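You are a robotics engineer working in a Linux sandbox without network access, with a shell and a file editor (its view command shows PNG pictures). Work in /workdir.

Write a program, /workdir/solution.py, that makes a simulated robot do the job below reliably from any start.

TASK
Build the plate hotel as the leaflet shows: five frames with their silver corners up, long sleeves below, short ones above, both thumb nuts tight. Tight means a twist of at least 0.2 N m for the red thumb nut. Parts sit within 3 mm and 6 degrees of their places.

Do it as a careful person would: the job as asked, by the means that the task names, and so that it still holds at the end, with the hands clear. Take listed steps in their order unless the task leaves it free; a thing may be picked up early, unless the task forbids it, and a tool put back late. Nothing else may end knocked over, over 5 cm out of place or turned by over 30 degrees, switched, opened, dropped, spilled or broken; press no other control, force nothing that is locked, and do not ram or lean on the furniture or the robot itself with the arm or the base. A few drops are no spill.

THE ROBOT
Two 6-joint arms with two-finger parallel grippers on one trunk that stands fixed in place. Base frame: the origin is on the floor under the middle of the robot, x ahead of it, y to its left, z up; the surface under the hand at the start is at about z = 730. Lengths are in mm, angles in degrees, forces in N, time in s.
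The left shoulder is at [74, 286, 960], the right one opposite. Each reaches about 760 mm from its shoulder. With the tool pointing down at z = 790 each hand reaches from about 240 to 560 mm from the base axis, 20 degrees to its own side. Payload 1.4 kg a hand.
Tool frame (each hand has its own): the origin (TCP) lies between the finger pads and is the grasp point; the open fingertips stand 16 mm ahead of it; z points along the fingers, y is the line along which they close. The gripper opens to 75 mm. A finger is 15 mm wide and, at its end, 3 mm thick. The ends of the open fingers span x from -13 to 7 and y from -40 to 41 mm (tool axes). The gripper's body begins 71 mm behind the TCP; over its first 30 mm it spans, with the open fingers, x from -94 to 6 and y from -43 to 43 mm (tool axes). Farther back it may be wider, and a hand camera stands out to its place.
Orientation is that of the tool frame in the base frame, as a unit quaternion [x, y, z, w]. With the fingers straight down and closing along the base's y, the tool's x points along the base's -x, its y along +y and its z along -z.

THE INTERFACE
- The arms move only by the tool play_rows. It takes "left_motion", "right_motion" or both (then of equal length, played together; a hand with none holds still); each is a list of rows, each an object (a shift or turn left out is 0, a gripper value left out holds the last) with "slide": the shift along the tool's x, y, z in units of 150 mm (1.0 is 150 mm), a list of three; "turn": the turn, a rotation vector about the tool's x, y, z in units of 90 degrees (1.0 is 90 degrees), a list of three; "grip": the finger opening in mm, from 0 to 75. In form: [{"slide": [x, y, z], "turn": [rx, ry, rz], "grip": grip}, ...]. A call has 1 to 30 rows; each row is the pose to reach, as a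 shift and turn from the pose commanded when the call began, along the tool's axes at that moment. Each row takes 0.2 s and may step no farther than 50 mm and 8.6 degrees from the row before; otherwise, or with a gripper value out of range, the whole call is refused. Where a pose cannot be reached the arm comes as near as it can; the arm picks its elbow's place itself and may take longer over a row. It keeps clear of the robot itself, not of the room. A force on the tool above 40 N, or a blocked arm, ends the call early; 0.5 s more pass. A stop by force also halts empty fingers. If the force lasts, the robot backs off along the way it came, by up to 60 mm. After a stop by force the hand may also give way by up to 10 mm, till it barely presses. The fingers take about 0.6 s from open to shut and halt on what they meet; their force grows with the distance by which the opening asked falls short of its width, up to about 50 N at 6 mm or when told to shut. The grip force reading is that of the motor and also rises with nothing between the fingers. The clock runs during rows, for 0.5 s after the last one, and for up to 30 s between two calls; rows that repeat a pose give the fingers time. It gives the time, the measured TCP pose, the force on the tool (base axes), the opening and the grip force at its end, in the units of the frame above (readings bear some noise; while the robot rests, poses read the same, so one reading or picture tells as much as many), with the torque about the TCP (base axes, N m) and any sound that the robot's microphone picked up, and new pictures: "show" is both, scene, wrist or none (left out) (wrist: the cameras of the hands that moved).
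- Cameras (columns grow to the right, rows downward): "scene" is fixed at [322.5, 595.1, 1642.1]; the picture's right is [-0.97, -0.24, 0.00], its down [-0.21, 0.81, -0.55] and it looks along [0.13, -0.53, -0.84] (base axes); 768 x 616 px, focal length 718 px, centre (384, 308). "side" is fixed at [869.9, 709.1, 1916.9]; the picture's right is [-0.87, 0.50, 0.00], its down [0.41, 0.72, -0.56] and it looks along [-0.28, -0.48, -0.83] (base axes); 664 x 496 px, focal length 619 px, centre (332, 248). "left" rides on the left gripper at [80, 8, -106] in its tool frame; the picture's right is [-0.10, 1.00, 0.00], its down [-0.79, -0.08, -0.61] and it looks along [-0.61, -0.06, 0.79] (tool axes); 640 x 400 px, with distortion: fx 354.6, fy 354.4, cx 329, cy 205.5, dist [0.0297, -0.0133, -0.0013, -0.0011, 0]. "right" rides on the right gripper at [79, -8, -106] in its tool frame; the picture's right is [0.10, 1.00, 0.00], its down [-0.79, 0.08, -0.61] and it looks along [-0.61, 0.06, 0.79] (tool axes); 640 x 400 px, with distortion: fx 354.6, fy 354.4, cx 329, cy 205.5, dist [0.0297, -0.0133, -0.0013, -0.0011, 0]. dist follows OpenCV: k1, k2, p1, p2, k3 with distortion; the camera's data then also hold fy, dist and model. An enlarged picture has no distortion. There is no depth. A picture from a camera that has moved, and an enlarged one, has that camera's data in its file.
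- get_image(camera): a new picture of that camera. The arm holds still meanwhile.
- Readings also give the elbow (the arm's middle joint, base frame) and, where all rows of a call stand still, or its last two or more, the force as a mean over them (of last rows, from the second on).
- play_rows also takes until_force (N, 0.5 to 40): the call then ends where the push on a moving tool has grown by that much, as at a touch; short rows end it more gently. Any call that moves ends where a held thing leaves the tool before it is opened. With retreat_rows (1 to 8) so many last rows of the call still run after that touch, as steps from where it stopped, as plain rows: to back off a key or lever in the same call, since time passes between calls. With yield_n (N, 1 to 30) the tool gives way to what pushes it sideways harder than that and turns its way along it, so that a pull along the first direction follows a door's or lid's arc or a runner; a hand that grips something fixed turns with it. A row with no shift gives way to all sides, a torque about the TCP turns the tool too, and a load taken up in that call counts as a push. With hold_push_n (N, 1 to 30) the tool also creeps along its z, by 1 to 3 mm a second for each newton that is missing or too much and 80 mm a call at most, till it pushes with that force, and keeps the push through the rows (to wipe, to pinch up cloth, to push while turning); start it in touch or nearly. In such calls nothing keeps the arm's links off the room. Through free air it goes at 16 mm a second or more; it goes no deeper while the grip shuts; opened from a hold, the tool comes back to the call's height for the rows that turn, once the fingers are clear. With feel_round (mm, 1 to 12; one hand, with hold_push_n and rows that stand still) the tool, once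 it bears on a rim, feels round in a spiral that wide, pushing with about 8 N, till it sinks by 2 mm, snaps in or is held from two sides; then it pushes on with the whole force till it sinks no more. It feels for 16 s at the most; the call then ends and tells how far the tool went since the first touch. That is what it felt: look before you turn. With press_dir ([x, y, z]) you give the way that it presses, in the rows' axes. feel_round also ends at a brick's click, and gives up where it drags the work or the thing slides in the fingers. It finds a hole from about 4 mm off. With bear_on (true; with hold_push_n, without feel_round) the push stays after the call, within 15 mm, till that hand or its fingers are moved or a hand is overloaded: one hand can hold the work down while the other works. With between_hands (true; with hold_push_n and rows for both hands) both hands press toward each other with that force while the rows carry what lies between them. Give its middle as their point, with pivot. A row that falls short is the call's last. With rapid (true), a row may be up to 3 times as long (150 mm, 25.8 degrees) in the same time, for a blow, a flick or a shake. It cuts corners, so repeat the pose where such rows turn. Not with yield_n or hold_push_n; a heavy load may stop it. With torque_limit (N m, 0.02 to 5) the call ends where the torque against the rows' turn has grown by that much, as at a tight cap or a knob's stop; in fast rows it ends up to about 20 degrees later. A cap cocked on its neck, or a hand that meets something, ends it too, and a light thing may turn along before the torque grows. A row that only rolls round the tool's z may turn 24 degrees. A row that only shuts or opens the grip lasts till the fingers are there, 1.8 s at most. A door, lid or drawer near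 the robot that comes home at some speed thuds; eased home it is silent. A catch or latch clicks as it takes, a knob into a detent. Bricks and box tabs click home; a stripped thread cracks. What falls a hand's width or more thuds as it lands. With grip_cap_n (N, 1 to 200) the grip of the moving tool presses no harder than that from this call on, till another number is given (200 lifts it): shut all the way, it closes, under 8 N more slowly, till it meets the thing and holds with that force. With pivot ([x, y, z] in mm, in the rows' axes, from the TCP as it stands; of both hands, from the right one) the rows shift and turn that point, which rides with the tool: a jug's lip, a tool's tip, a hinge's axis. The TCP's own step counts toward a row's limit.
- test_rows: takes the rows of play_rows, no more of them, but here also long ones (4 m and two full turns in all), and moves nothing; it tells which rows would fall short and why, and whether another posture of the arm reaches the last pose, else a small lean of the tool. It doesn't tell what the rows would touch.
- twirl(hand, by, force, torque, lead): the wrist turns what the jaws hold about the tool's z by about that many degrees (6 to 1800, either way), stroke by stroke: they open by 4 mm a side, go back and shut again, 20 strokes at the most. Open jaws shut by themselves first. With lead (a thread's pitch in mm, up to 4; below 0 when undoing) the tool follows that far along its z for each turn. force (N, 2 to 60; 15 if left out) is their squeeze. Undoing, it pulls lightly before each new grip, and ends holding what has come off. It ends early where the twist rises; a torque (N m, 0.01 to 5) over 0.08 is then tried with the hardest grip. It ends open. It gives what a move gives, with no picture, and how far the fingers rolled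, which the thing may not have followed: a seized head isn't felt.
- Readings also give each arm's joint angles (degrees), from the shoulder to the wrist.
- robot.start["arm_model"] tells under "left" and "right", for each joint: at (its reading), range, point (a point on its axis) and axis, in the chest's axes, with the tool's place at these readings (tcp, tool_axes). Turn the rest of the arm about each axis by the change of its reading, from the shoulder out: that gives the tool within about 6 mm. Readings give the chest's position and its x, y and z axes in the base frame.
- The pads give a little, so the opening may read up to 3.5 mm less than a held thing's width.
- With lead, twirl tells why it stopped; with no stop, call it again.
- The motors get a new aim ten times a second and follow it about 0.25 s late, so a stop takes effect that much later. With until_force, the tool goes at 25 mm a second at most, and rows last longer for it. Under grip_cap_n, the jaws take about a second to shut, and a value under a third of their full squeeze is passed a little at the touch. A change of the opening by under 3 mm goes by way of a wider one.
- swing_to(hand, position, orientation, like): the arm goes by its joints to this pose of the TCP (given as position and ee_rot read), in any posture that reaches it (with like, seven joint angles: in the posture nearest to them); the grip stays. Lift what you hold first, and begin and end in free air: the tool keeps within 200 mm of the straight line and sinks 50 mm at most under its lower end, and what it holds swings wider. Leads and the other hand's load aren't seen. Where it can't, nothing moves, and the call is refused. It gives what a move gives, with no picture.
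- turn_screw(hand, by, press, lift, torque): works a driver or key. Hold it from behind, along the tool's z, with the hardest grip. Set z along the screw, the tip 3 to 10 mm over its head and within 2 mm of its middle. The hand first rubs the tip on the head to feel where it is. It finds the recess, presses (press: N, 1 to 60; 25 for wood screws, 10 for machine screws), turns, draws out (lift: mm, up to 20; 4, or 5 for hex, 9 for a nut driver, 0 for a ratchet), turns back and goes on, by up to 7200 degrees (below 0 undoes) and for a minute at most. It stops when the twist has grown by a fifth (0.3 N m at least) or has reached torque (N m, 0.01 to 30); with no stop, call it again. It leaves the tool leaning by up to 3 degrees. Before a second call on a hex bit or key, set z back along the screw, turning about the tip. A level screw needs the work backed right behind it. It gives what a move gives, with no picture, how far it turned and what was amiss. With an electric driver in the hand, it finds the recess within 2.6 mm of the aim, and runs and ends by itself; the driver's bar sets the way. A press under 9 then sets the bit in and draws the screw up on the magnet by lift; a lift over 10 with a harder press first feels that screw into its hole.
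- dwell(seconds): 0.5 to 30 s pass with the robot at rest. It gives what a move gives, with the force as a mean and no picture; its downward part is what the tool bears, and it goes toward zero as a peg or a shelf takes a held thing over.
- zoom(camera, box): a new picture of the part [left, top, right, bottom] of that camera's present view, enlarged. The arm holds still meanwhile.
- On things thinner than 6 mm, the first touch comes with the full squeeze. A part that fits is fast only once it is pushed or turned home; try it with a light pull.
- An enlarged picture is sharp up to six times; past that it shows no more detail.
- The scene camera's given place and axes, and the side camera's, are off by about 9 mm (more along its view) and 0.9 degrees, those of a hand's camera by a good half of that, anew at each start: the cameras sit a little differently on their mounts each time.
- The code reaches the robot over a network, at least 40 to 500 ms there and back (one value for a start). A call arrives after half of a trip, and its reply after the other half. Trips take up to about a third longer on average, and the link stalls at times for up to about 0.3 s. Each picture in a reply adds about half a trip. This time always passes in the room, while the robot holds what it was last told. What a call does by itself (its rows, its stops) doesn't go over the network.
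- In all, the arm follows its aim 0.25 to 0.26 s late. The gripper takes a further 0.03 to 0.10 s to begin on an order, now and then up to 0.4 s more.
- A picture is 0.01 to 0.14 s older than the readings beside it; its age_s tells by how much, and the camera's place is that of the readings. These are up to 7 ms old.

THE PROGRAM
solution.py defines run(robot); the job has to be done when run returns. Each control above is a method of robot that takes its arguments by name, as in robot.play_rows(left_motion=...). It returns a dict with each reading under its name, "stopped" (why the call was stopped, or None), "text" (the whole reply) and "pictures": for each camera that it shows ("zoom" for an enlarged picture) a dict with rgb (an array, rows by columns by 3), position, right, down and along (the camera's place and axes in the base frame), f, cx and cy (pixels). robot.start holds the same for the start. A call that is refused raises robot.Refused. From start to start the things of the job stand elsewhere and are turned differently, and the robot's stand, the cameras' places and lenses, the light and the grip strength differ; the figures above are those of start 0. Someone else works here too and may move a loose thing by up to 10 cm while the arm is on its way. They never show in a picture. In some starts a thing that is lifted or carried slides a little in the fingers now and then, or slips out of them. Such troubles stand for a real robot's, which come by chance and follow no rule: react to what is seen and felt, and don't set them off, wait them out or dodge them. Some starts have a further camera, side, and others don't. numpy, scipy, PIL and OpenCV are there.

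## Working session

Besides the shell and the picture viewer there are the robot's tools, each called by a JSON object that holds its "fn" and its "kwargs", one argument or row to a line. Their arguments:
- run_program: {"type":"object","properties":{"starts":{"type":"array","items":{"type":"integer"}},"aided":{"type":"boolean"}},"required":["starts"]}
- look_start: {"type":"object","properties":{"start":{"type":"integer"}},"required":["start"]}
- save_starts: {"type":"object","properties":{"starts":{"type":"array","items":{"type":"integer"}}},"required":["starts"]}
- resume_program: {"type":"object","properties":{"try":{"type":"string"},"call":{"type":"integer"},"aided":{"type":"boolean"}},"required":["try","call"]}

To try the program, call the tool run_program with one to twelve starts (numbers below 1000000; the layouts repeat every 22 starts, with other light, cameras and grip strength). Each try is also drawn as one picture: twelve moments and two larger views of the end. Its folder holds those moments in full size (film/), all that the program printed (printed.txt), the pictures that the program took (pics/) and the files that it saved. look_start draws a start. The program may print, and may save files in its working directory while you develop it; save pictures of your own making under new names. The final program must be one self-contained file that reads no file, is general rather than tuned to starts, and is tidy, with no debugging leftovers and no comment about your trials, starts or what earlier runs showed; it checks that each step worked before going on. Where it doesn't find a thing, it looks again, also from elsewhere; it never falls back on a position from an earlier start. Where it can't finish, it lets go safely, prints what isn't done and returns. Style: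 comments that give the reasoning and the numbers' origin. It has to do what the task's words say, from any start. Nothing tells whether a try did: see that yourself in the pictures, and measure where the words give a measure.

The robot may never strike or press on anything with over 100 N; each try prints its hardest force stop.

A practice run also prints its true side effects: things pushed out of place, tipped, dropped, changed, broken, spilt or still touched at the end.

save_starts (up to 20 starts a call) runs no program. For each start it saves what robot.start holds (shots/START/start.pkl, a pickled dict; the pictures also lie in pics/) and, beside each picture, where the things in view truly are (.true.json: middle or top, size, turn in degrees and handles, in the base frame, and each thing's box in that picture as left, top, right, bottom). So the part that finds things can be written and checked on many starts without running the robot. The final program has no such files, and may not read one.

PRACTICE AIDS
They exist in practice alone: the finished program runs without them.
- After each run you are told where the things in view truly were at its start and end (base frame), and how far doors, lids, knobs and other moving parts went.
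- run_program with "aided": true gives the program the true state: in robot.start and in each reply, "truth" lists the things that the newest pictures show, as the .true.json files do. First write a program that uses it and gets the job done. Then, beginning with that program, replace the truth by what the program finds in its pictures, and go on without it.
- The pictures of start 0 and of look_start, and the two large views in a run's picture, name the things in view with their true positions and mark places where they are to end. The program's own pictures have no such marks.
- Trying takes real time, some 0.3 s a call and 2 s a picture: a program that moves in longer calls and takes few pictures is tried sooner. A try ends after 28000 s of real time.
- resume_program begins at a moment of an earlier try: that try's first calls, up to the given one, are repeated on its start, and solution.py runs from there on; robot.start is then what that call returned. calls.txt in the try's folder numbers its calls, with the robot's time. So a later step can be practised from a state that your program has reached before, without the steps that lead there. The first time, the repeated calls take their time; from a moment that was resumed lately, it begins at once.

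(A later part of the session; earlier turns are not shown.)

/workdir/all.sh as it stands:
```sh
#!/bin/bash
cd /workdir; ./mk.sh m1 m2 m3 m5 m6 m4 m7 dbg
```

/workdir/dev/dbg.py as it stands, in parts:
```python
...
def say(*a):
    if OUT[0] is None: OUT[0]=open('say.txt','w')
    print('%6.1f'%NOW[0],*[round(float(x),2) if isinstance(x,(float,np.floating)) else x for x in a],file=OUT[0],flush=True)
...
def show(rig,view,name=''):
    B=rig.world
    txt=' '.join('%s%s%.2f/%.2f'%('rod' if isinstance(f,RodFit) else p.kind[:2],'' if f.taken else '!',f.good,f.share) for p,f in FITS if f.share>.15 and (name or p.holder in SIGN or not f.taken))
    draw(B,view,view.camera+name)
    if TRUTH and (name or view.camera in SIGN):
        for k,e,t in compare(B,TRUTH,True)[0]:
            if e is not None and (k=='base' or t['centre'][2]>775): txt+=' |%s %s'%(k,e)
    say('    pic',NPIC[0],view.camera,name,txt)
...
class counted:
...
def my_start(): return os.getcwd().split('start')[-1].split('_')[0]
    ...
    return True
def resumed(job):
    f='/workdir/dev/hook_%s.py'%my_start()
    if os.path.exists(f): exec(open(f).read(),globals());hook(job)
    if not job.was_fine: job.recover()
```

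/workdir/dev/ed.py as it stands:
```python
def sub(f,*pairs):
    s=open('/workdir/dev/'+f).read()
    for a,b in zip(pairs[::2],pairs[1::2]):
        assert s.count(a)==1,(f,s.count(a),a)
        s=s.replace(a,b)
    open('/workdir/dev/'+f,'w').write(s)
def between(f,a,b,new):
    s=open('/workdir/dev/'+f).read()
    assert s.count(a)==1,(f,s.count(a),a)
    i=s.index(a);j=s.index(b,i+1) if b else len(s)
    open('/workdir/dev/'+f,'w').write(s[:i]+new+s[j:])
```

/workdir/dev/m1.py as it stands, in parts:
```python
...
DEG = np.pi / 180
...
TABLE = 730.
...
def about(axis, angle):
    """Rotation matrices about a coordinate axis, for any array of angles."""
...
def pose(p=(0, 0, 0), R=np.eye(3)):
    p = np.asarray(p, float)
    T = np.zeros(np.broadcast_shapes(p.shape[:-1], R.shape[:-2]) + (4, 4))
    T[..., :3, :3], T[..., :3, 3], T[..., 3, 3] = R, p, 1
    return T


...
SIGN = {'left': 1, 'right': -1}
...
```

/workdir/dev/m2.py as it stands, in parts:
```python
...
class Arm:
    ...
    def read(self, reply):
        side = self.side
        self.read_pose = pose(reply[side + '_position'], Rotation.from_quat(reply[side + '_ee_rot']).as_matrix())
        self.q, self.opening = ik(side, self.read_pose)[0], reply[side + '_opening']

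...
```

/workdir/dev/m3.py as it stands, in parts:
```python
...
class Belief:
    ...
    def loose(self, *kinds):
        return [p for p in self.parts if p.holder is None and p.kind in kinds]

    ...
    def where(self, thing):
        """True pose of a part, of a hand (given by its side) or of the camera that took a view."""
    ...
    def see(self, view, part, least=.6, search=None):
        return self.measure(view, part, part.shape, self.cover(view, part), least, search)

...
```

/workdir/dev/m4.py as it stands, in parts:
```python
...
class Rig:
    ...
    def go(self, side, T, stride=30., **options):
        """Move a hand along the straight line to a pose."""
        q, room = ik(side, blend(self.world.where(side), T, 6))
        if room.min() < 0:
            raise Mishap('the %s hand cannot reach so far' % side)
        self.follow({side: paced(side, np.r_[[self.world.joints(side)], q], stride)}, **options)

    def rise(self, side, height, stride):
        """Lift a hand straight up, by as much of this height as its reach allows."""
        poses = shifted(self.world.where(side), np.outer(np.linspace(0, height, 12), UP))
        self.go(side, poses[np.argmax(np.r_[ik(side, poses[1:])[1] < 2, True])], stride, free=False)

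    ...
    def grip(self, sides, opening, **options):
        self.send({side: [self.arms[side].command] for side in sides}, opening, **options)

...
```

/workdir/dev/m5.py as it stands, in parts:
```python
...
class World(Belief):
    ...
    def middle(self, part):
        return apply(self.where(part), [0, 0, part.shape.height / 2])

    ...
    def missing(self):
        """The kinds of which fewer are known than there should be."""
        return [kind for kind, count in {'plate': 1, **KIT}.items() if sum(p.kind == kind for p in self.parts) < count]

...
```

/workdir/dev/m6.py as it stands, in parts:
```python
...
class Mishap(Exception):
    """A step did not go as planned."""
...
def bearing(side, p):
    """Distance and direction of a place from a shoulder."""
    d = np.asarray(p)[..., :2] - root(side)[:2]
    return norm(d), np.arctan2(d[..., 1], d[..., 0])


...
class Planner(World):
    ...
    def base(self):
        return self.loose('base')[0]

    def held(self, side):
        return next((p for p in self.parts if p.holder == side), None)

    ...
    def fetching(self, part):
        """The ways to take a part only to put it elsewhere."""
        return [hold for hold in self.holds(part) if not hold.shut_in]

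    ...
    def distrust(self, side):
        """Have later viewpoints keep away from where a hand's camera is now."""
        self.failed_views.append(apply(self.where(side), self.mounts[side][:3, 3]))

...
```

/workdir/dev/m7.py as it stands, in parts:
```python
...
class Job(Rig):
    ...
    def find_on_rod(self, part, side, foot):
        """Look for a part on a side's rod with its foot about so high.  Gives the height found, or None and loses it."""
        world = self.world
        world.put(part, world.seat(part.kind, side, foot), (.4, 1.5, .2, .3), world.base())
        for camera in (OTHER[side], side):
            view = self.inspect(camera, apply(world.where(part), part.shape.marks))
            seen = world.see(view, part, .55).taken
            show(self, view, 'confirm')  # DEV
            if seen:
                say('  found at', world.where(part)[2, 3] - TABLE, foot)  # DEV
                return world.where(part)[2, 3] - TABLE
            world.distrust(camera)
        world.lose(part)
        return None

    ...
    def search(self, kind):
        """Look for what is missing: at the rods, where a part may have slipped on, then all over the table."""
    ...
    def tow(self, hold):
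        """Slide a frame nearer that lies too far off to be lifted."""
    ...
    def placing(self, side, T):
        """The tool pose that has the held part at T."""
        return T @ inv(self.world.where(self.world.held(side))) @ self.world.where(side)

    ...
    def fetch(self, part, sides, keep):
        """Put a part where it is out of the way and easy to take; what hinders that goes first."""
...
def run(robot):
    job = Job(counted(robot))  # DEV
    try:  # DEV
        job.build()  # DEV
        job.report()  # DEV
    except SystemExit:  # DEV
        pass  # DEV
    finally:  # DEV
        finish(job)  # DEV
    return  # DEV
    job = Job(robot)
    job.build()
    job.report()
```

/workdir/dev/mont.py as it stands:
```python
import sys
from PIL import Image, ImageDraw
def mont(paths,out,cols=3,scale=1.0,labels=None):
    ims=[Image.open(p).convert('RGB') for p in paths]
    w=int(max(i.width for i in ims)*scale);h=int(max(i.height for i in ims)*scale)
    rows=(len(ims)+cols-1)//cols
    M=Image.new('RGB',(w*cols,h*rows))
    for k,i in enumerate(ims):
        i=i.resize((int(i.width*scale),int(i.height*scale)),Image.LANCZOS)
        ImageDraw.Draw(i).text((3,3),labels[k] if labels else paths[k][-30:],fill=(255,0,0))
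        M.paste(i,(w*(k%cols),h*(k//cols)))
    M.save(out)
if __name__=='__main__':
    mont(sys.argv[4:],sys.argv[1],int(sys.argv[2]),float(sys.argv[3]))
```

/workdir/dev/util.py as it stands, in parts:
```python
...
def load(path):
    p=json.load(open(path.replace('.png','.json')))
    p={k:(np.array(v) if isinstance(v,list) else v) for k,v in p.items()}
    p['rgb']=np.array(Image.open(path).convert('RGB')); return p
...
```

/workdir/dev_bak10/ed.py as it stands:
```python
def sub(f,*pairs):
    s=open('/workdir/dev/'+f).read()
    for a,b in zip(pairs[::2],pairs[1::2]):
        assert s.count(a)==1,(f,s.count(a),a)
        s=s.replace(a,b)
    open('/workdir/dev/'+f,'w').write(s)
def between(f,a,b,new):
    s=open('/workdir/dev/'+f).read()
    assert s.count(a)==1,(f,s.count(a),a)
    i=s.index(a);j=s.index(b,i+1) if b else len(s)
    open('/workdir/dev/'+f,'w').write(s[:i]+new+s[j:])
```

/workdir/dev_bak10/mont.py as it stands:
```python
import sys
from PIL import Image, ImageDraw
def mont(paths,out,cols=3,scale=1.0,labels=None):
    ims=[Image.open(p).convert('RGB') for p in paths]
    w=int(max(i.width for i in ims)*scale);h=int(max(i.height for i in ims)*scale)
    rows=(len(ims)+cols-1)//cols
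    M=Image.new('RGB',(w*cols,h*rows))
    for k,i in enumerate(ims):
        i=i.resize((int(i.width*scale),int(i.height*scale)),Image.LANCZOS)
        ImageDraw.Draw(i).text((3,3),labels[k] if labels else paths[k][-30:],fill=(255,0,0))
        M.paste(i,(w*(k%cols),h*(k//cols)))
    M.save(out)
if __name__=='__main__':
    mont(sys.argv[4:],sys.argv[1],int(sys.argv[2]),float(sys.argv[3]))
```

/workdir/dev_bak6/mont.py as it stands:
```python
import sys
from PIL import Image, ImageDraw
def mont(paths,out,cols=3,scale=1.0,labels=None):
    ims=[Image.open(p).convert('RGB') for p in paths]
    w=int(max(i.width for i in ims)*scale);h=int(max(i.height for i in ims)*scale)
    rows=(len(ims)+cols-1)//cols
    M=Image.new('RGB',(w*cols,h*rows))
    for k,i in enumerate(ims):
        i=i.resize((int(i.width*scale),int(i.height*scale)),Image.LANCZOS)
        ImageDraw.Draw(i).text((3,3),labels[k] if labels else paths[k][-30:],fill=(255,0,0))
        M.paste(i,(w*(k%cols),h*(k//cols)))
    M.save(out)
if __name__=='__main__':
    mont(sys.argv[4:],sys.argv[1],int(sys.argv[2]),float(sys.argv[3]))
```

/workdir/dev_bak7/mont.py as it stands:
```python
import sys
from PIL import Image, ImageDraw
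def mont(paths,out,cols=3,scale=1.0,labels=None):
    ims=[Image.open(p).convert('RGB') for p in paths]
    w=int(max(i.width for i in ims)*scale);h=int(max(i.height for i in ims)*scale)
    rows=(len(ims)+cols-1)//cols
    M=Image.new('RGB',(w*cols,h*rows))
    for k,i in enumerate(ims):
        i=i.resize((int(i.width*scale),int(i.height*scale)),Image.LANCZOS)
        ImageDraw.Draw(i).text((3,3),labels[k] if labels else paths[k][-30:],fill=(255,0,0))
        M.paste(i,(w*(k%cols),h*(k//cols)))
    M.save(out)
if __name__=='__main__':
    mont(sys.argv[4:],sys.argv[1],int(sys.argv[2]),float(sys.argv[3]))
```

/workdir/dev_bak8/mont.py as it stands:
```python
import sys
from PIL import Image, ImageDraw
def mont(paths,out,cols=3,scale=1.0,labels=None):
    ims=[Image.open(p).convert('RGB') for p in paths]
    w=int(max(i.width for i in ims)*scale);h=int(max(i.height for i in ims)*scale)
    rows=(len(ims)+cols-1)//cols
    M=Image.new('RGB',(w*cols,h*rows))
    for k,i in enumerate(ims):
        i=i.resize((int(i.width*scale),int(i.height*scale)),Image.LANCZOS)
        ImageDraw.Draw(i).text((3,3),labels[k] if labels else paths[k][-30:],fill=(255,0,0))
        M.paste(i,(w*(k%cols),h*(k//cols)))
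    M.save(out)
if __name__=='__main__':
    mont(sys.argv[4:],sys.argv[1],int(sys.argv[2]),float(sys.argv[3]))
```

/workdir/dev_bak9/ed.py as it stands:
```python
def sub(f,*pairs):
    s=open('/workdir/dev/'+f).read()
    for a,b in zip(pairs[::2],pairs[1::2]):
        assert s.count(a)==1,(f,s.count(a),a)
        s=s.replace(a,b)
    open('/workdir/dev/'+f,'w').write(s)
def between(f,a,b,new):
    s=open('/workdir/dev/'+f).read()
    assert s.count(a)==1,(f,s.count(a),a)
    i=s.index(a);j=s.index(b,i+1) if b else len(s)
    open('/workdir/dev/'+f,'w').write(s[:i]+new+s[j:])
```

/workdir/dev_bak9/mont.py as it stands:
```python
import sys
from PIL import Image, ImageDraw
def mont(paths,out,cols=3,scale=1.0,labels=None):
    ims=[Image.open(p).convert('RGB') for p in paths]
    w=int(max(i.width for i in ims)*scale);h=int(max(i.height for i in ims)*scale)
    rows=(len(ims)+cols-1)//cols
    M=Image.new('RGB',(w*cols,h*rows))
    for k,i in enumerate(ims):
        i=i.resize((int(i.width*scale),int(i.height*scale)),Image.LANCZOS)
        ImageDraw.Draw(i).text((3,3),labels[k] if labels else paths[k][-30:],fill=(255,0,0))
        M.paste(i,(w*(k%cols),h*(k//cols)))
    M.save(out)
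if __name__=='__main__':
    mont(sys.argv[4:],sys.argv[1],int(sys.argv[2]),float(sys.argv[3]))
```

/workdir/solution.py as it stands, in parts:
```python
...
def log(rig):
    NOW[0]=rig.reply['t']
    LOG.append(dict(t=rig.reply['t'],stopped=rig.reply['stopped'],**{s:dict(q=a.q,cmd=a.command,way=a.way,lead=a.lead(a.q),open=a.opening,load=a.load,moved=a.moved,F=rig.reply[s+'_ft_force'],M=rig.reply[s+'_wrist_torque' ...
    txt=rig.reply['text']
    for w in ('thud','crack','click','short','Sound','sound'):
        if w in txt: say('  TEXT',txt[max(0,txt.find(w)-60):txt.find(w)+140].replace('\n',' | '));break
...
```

```bash
cd /workdir/runs/023_start46; cut -c1-220 say.txt; ls; rm -f /tmp/m.png; python3 ../../dev/mont.py /tmp/m.png 2 .5 d00[1-6]*
```

```text
 240.0 STATE 120 0 True
 240.0     pic 1 scene  
 244.8     pic 2 left  fi0.92/1.00 |base [-6.1   5.04  0.1   1.39]
 249.4     pic 3 right  fi0.93/1.00 |base [-6.11  5.01  0.11  1.39]
 254.5     pic 4 right confirm ba0.77/0.52 fr!0.00/0.96 |base [-5.92  5.66  0.11  1.05]
 259.3     pic 5 left confirm ba0.80/0.62 fr0.75/0.93 |base [-5.14  4.48  0.1   1.75]
 259.3   found at 4.82 14
 259.3 STATE 131 1 True
 259.3 END cpu 3.55
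calls.txt
d001_scene.jpg
d002_left.jpg
d003_right.jpg
d004_rightconfirm.jpg
d005_leftconfirm.jpg
film
film.png
log.pkl
pics
printed.txt
say.txt
solution.py
state_120.pkl
state_131.pkl
```

View /tmp/m.png

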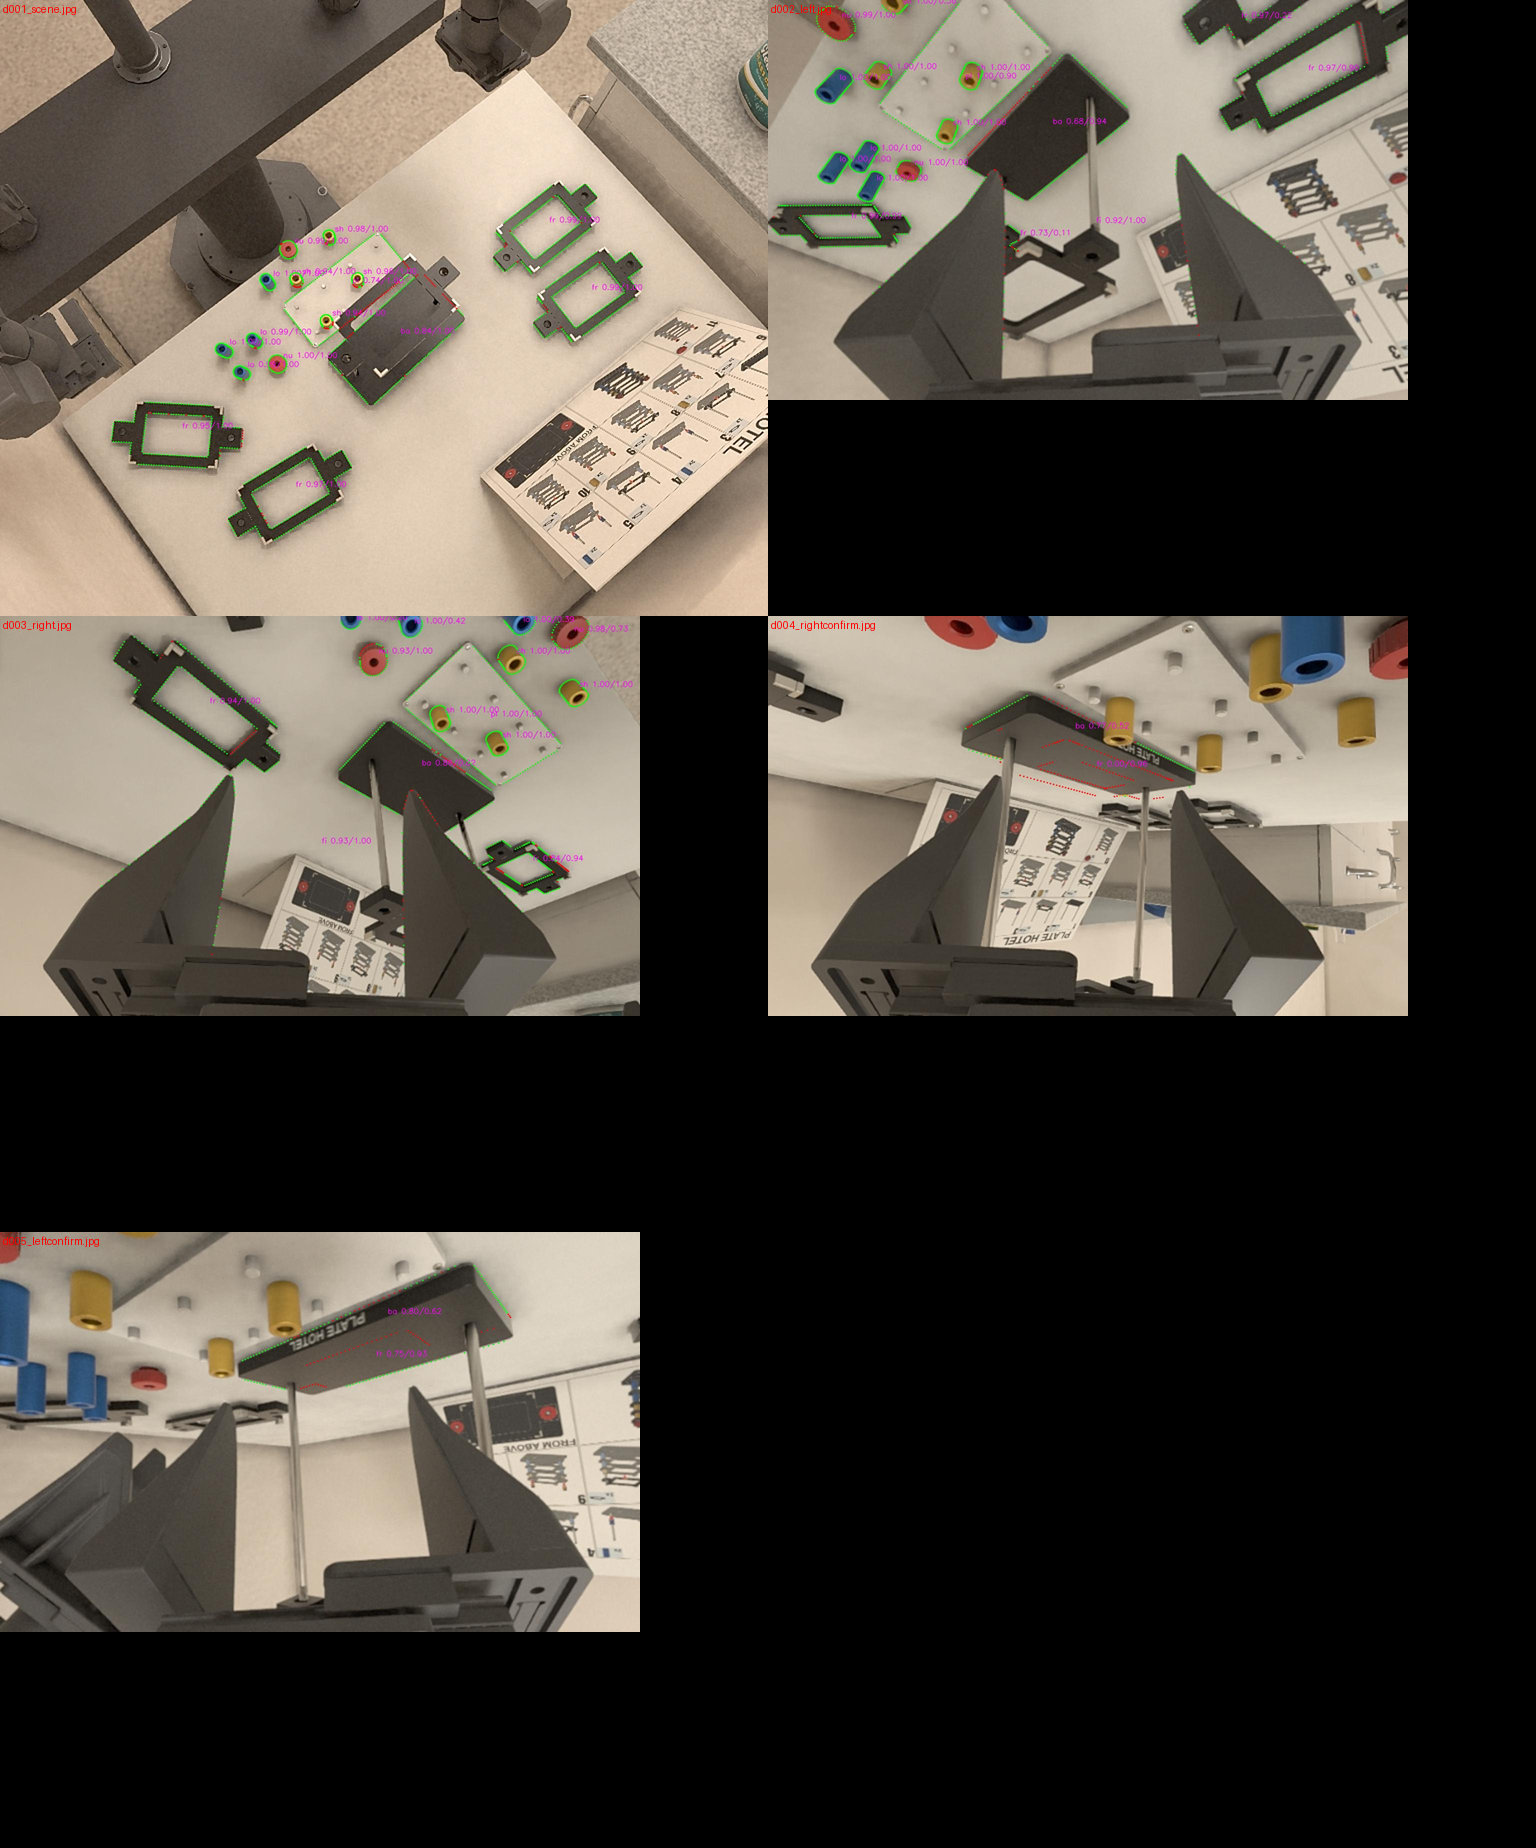

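```bash
cd /workdir; grep -h "found at" runs/02[12]_start*/say.txt | awk '{d=$4-$5; k=$5; n[k]++; if(!(k in lo)||d<lo[k])lo[k]=d; if(!(k in hi)||d>hi[k])hi[k]=d} END{for(k in n) print k,n[k],lo[k],hi[k]}' | sort -n; grep -h -B1 "found at [0-9.]* 14" runs/02[12]_start*/say.txt | cut -c1-100 | grep -v "^--" | paste - - | cut -c1-160 | head -30
```

```text
14 21 -3.21 0.8
26 40 -2.9 4.93
66.0 19 0.14 1.36
78.0 37 -3.02 0.86
118.0 18 -1.71 1.1
130.0 36 -0.07 1.26
154.0 18 0.01 0.98
166.0 36 0 1.56
190.0 15 -0.3 1.88
202.0 29 -0.55 1.37
 202.9     pic 41 right confirm ba1.00/0.36 fr0.95/0.93 |base [ 1.92 -9.59  0.05 -0.57]	 202.9   found at 14.61 14
 194.4     pic 40 right confirm ba0.98/0.36 fr0.91/0.93 |base [ 0.19  0.87 -0.   -0.18]	 194.4   found at 14.23 14
 213.8     pic 37 right confirm ba0.96/0.60 fr0.70/0.92	 213.8   found at 14.56 14
 154.2     pic 37 left confirm ba0.72/0.64 fr0.82/0.86	 154.2   found at 13.44 14
 134.3     pic 33 right confirm ba0.97/0.60 fr0.75/0.90 |base [ 8.3  -0.89  0.   -0.45]	 134.3   found at 14.44 14
 187.6     pic 41 right confirm ba0.96/0.61 fr0.74/0.90 |base [ 6.21 -1.05  0.02  0.63]	 187.6   found at 14.44 14
  98.4     pic 32 right confirm ba1.00/0.36 fr0.93/0.89 |base [-6.54 -6.6   0.06 -1.25]	  98.4   found at 14.67 14
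 543.7     pic 162 right confirm ba!0.57/0.67 fr0.55/0.92 |base [11.32  5.49  0.12  1.57]	 543.7   found at 10.79 14
 194.2     pic 36 left confirm ba0.98/0.37 fr0.83/0.88 |base [ 4.17 -1.39 -0.02 -0.1 ]	 194.2   found at 13.22 14
 155.5     pic 33 right confirm ba1.00/0.36 fr0.90/0.94 |base [ -6.47 -12.99   0.01  -1.64]	 155.5   found at 14.69 14
1310.0     pic 382 right confirm ba!0.60/0.64 fr0.70/0.88 |base [-6.97  3.75  1.04  1.26]	1310.0   found at 13.28 14
 139.8     pic 33 right confirm ba0.80/0.31 fr0.87/0.94	 139.8   found at 14.43 14
 145.0     pic 29 right confirm ba0.98/0.35 fr0.88/0.94 |base [ 2.01 13.4   0.07  1.53]	 145.0   found at 14.8 14
 196.1     pic 40 right confirm ba1.00/0.35 fr0.92/0.94 |base [ 8.73 -6.8   0.03 -0.91]	 196.1   found at 14.49 14
 120.0     pic 32 right confirm ba0.63/0.65 fr0.76/0.86 |base [2.38 8.02 0.04 0.29]	 120.0   found at 13.51 14
 130.0     pic 28 left confirm ba1.00/0.29 fr0.95/0.92 |base [-1.22  3.27  0.26 -0.14]	 130.0   found at 13.59 14
  96.2     pic 24 right confirm ba0.97/0.62 fr0.57/0.89	  96.2   found at 14.48 14
 152.3     pic 36 left confirm ba0.99/0.51 fr0.80/0.86 |base [-8.96  1.89  0.1   0.29]	 152.3   found at 13.87 14
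 137.4     pic 32 right confirm ba0.97/0.63 fr0.78/0.87 |base [ 2.41 -7.63  0.06 -0.84]	 137.4   found at 14.78 14
 131.8     pic 28 right confirm ba0.73/0.59 fr0.66/0.86 |base [0.93 7.22 0.04 0.49]	 131.8   found at 14.74 14
 127.2     pic 28 right confirm ba1.00/0.25 fr0.95/0.94 |base [-12.71  -5.33   0.07  -0.62]	 127.2   found at 14.71 14
```

```bash
cd /workdir/dev; python3 - <<'EOF'
from ed import *
sub('m7.py','''            seen = world.see(view, part, .55).taken
            show(self, view, 'confirm')  # DEV
            if seen:
                say('  found at', world.where(part)[2, 3] - TABLE, foot)  # DEV
                return world.where(part)[2, 3] - TABLE
            world.distrust(camera)
''','''            before = world.x.copy(), world.P.copy()
            seen, height = world.see(view, part, .55).taken, world.where(part)[2, 3] - TABLE
            show(self, view, 'confirm')  # DEV
            say('  found at', height, foot, seen)  # DEV
            # The bare base looks much like a frame that lies 7 mm or more too low.
            if seen and abs(height - foot) < 4.5:
                return height
            world.x, world.P = before
            world.distrust(camera)
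''')
EOF
cd ..; ./all.sh
```

```text
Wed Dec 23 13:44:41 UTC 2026
```

{"fn": "resume_program", "kwargs": {
  "try": "022_start46",
  "call": 115,
  "aided": true
}}

```text
start 46: the program ran to its end; ended at 318 s after 52 calls; force stops 0; side effects: none; picture: runs/024_start46/film.png
truly, at the start (base frame, mm): hotel base middle [523.0, 40.0, 837.0], turned -87.0 degrees; plate frame middle [661.0, 323.0, 739.0], turned -94.0 degrees; long sleeve middle [416.0, -181.0, 750.0], turned 7.0 degrees; long sleeve middle [388.0, -136.0, 750.0], turned 177.0 degrees; plate frame middle [605.0, -234.0, 739.0], turned 82.0 degrees; long sleeve middle [677.0, -5.0, 750.0], turned 51.0 degrees; long sleeve middle [370.0, -182.0, 750.0], turned 132.0 degrees; plate frame middle [533.0, 345.0, 739.0], turned 89.0 degrees; short sleeve middle [434.0, -29.0, 748.0], turned 52.0 degrees; short sleeve middle [413.0, 51.0, 748.0], turned -85.0 degrees; plate frame middle [427.0, -317.0, 739.0], turned 48.0 degrees; short sleeve middle [623.0, 124.0, 742.0], turned 51.0 degrees; short sleeve middle [678.0, 59.0, 742.0], turned 77.0 degrees; plate frame middle [385.0, 305.0, 739.0], turned -115.0 degrees; red thumb nut middle [437.0, -130.0, 738.0], turned 146.0 degrees; red thumb nut middle [301.0, -4.0, 738.0], turned -161.0 degrees
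truly, at the end (base frame, mm): hotel base middle [523.0, 40.0, 837.0], turned -87.0 degrees; plate frame middle [661.0, 323.0, 739.0], turned -94.0 degrees; long sleeve middle [416.0, -181.0, 750.0], turned 7.0 degrees; long sleeve middle [388.0, -136.0, 750.0], turned 177.0 degrees; plate frame middle [605.0, -234.0, 739.0], turned 82.0 degrees; long sleeve middle [326.0, -63.0, 750.0], turned 84.0 degrees; long sleeve middle [370.0, -182.0, 750.0], turned 132.0 degrees; plate frame middle [533.0, 345.0, 739.0], turned 89.0 degrees; short sleeve middle [434.0, -29.0, 748.0], turned 52.0 degrees; short sleeve middle [413.0, 51.0, 748.0], turned -85.0 degrees; plate frame middle [427.0, -317.0, 739.0], turned 48.0 degrees; short sleeve middle [327.0, 60.0, 742.0], turned 36.0 degrees; short sleeve middle [349.0, -24.0, 742.0], turned 98.0 degrees; plate frame middle [523.0, 40.0, 753.0], turned -86.0 degrees; red thumb nut middle [437.0, -130.0, 738.0], turned 146.0 degrees; red thumb nut middle [301.0, -4.0, 738.0], turned -161.0 degrees
stack 1 tight set() t 317.0
```

```bash
cd /workdir/runs/024_start46; grep -v " trim " say.txt | cut -c1-200 | head -70
```

```text
 247.3     pic 1 left  fi0.94/1.00 |base [-6.09  5.18  0.11  1.4 ]
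 251.7 STATE 125 0 True
 251.7     pic 2 scene  
 251.7 station 0 [516.74  45.1 ] 94.41 40.65 best 40.65 stay 40.65 []
 251.7 take frame left [377.89 307.19 730.11] cost 7.69 tilt 34.13 width 47 pitch 0 thread 65.0
 260.1     pic 3 left  fi0.91/1.00 |base [-6.16  5.07  0.13  1.4 ]
 260.1   way up frame 0.89 0.69
 266.7   shut 46.0 57.1
 270.6     pic 4 left  fr0.77/0.69 |base [-6.16  5.07  0.13  1.4 ] |frame [-10.62   2.31   0.7    0.92]
 282.7     pic 5 left  fr0.92/0.68 |base [-6.16  5.07  0.13  1.4 ] |frame [-4.25  4.93 -1.01  1.07]
 282.7     pic 6 left rod rod1.00/1.00 |base [-6.12  5.38  0.13  1.4 ] |frame [-3.85  4.05 -0.17  1.02]
 282.7     pic 7 right obs ba1.00/0.21 fr0.93/0.89 |base [-5.89  5.22  0.13  1.31] |frame [-5.56  4.15  0.38  1.06]
 282.7     pic 8 right zoom fr0.93/0.90 rod1.00/0.45 rod1.00/0.67 |base [-5.47  5.34  0.13  1.33] |frame [-5.77  4.32  0.2   1.08]
 289.6   left 1.92 moved 5.24
 289.6     pic 9 left  fr0.94/0.69 |base [-5.41  5.34  0.13  1.33] |frame [-4.39  4.44  0.6   1.2 ]
 289.6     pic 10 left rod rod1.00/1.00 |base [-5.39  5.62  0.13  1.33] |frame [-4.37  4.33  0.67  1.2 ]
 289.6     pic 11 right obs ba1.00/0.20 fr0.93/0.90 |base [-5.29  5.58  0.13  1.33] |frame [-5.12  4.53  1.    1.32]
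 289.6     pic 12 right zoom fr0.95/0.91 rod1.00/0.44 rod1.00/0.67 |base [-5.45  5.62  0.13  1.4 ] |frame [-5.29  4.58  0.92  1.35]
 296.4   left 1.5 moved 1.08
 296.4     pic 13 left  fr0.93/0.69 |base [-5.41  5.62  0.13  1.4 ] |frame [-5.3   4.46  0.34  1.16]
 296.4     pic 14 left rod rod1.00/1.00 |base [-5.41  5.49  0.13  1.4 ] |frame [-5.29  4.44  0.35  1.16]
 296.4     pic 15 right obs ba1.00/0.20 fr0.94/0.90 |base [-5.38  5.49  0.13  1.4 ] |frame [-5.96  4.63  0.66  1.3 ]
 296.4     pic 16 right zoom fr0.97/0.91 rod1.00/0.46 rod1.00/0.67 |base [-5.28  5.53  0.13  1.35] |frame [-6.04  4.7   0.72  1.34]
 302.3   left 0.89 moved 1.17
 304.6    sank [ 1.77 -1.86  1.04  1.12 -1.88 -1.85] [ 0.14  2.84 -0.03  0.38 -0.2   0.16]
 307.4    sank [ -2.14  -2.68 -11.44  -2.86  -2.69 -15.15] [-0.09  1.46  1.    1.39  0.12  0.3 ]
 307.4    sank [ -2.14  -2.68 -11.44  -2.86  -2.69 -15.15] [-0.09  1.46  1.    1.39  0.12  0.3 ]
 307.4    sank [ -2.14  -2.68 -11.44  -2.86  -2.69 -15.15] [-0.09  1.46  1.    1.39  0.12  0.3 ]
 307.4   sunk [ -2.14  -2.68 -11.44  -2.86  -2.69 -15.15] [-0.09  1.46  1.    1.39  0.12  0.3 ]
 310.4   down to 119.05 seat 14 121.62 [ 0.02  0.11  0.21 -0.31 -0.45  0.  ]
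 311.6   TEXT  [[1.0, 0.0, 0.0], [0.0, 1.0, 0.0], [0.0, 0.0, 1.0]] | heard: thud
 317.0     pic 17 right confirm ba1.00/0.61 fr0.77/0.91 |base [-5.62  4.89  0.13  1.37]
 317.0   found at 14.94 14 True
 317.0 STATE 167 1 True
 317.0 END cpu 8.6
```

```bash
cd /workdir/runs; for r in 023 024; do echo == $r; head -14 ${r}_start46/calls.txt | cut -c1-120; cat ${r}_start46/printed.txt | head; done; python3 - <<'EOF'
import pickle
for r in ('022','023','024'):
    L=pickle.load(open('/workdir/runs/%s_start46/log.pkl'%r,'rb'))
    print(r,[(e['t'],e['left']['open']) for e in L if 226<e['t']<252])
EOF
diff 023_start46/solution.py 024_start46/solution.py | head -30
```

```text
== 023
1 4.5 s swing_to
2 7.1 s play_rows
3 8.1 s swing_to
4 10.4 s play_rows
5 12.9 s play_rows
6 13.1 s get_image
7 16.4 s play_rows
8 16.7 s get_image
9 20.6 s play_rows
10 20.9 s get_image
11 25.2 s play_rows
12 25.5 s get_image
13 29.2 s play_rows
14 31.7 s play_rows
stack 1 tight set() t 259.3
== 024
1 4.5 s swing_to
2 7.1 s play_rows
3 8.1 s swing_to
4 10.4 s play_rows
5 12.9 s play_rows
6 13.1 s get_image
7 16.4 s play_rows
8 16.7 s get_image
9 20.6 s play_rows
10 20.9 s get_image
11 25.2 s play_rows
12 25.5 s get_image
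13 29.2 s play_rows
14 31.7 s play_rows
stack 1 tight set() t 317.0
022 [(227.5, 46.0), (230.2, 0.0), (232.4, 17.9), (236.6, 17.9), (240.0, 17.9), (244.4, 74.9), (248.9, 74.9)]
023 [(232.4, 17.9), (236.6, 17.9), (240.0, 17.9), (244.8, 74.9), (249.4, 74.9)]
024 [(235.0, 46.0), (239.6, 46.0), (241.6, 46.0), (243.8, 46.0), (245.0, 64.2), (247.3, 64.2), (251.7, 64.2)]
1781c1781,1782
<             seen = world.see(view, part, .55).taken
---
>             before = world.x.copy(), world.P.copy()
>             seen, height = world.see(view, part, .55).taken, world.where(part)[2, 3] - TABLE
1783,1785c1784,1788
<             if seen:
<                 say('  found at', world.where(part)[2, 3] - TABLE, foot)  # DEV
<                 return world.where(part)[2, 3] - TABLE
---
>             say('  found at', height, foot, seen)  # DEV
>             # The bare base looks much like a frame that lies 7 mm or more too low.
>             if seen and abs(height - foot) < 4.5:
>                 return height
>             world.x, world.P = before
```

View /workdir/runs/024_start46/film.png

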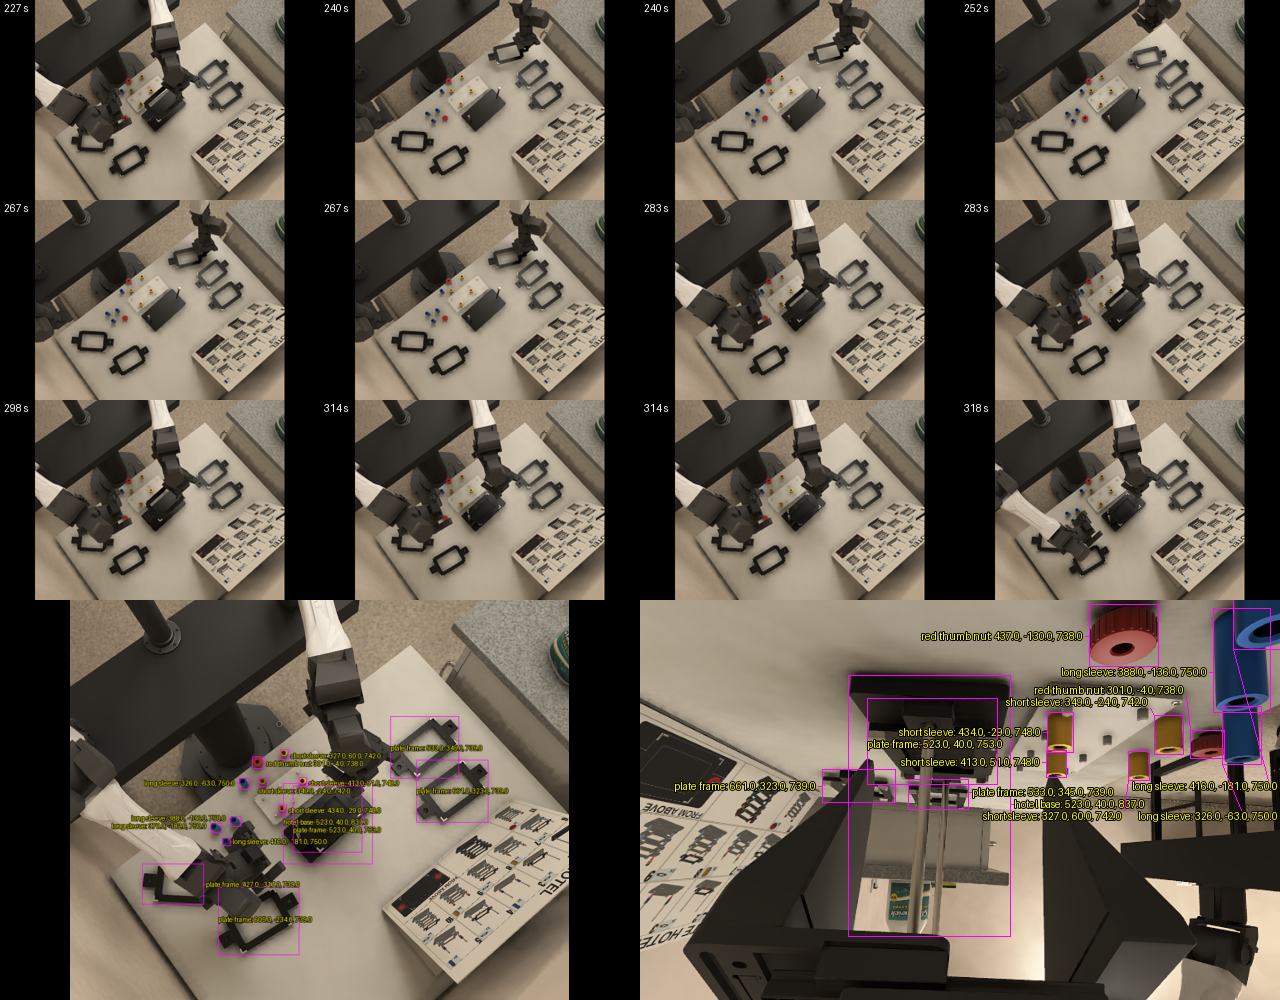

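```bash
cd /workdir/dev; rm -f hook_46.py; python3 - <<'EOF'
from ed import *
sub('dbg.py','''def resumed(job):
    f='/workdir/dev/hook_%s.py'%my_start()
    if os.path.exists(f): exec(open(f).read(),globals());hook(job)
''','''def hooked(job):
    f='/workdir/dev/hook_%s.py'%my_start()
    if os.path.exists(f): exec(open(f).read(),globals());hook(job)
def drop_once(offset,yaw=0.,about_x=0.):
    old=Job.drop_on
    def f(self,side,holes,tips):
        Job.drop_on=old;w=self.world;T=w.where(w.held(side))
        self.go(side,self.placing(side,T@pose([about_x,0,0],about(2,yaw*DEG))@pose([-about_x,0,0])@pose(offset)),5)
        self.grip([side],self.arms[side].opening+20);self.rise(side,30,15);self.grip([side],0);say('INJECTED');raise Mishap('injected drop')
    Job.drop_on=f
def resumed(job):
''')
sub('m7.py','''    job = Job(counted(robot))  # DEV
''','''    job = Job(counted(robot)); hooked(job)  # DEV
''')
EOF
echo "def hook(job): STOP[0]=1;drop_once([6,0,-2])" > hook_30.py
echo "def hook(job): STOP[0]=1;drop_once([0,0,-2],2.4,84)" > hook_32.py
echo "def hook(job): STOP[0]=1;drop_once([0,0,-2],2.4,-84)" > hook_54.py
echo "def hook(job): STOP[0]=1;ORDER[0]='nut';drop_once([3.5,0,-2])" > hook_52.py
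cat > hook_29.py <<'EOF'
def hook(job):
    old=Job.step;n=[0]
    def step(self):
        n[0]+=1;w=self.world
        if w.missing() and not self.searched: return self.search('frame')
        far=max(w.loose('frame'),key=lambda p:min(bearing(s,w.middle(p))[0] for s in SIGN));say('far',w.middle(far),bearing('right',w.middle(far))[0])
        if bearing('right',w.middle(far))[0]<600 or n[0]>5: raise SystemExit
        H=[h for h in w.fetching(far) if h.grasp.use=='tow']
        if n[0]<3 and H and bearing('right',w.middle(far))[0]>690: return self.tow(H[0])
        self.fetch(far,['right'],[])
    Job.step=step;w=job.world
    oldr=Job.get_ready
    def ready(self): oldr(self);self.world.site=self.world.where(self.world.base())
    Job.get_ready=ready
EOF
cp hook_29.py hook_74.py; echo "def hook(job): STOP[0]=6" > hook_48.py; cd ..; ./all.sh
```

```text
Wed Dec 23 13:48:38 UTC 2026
```

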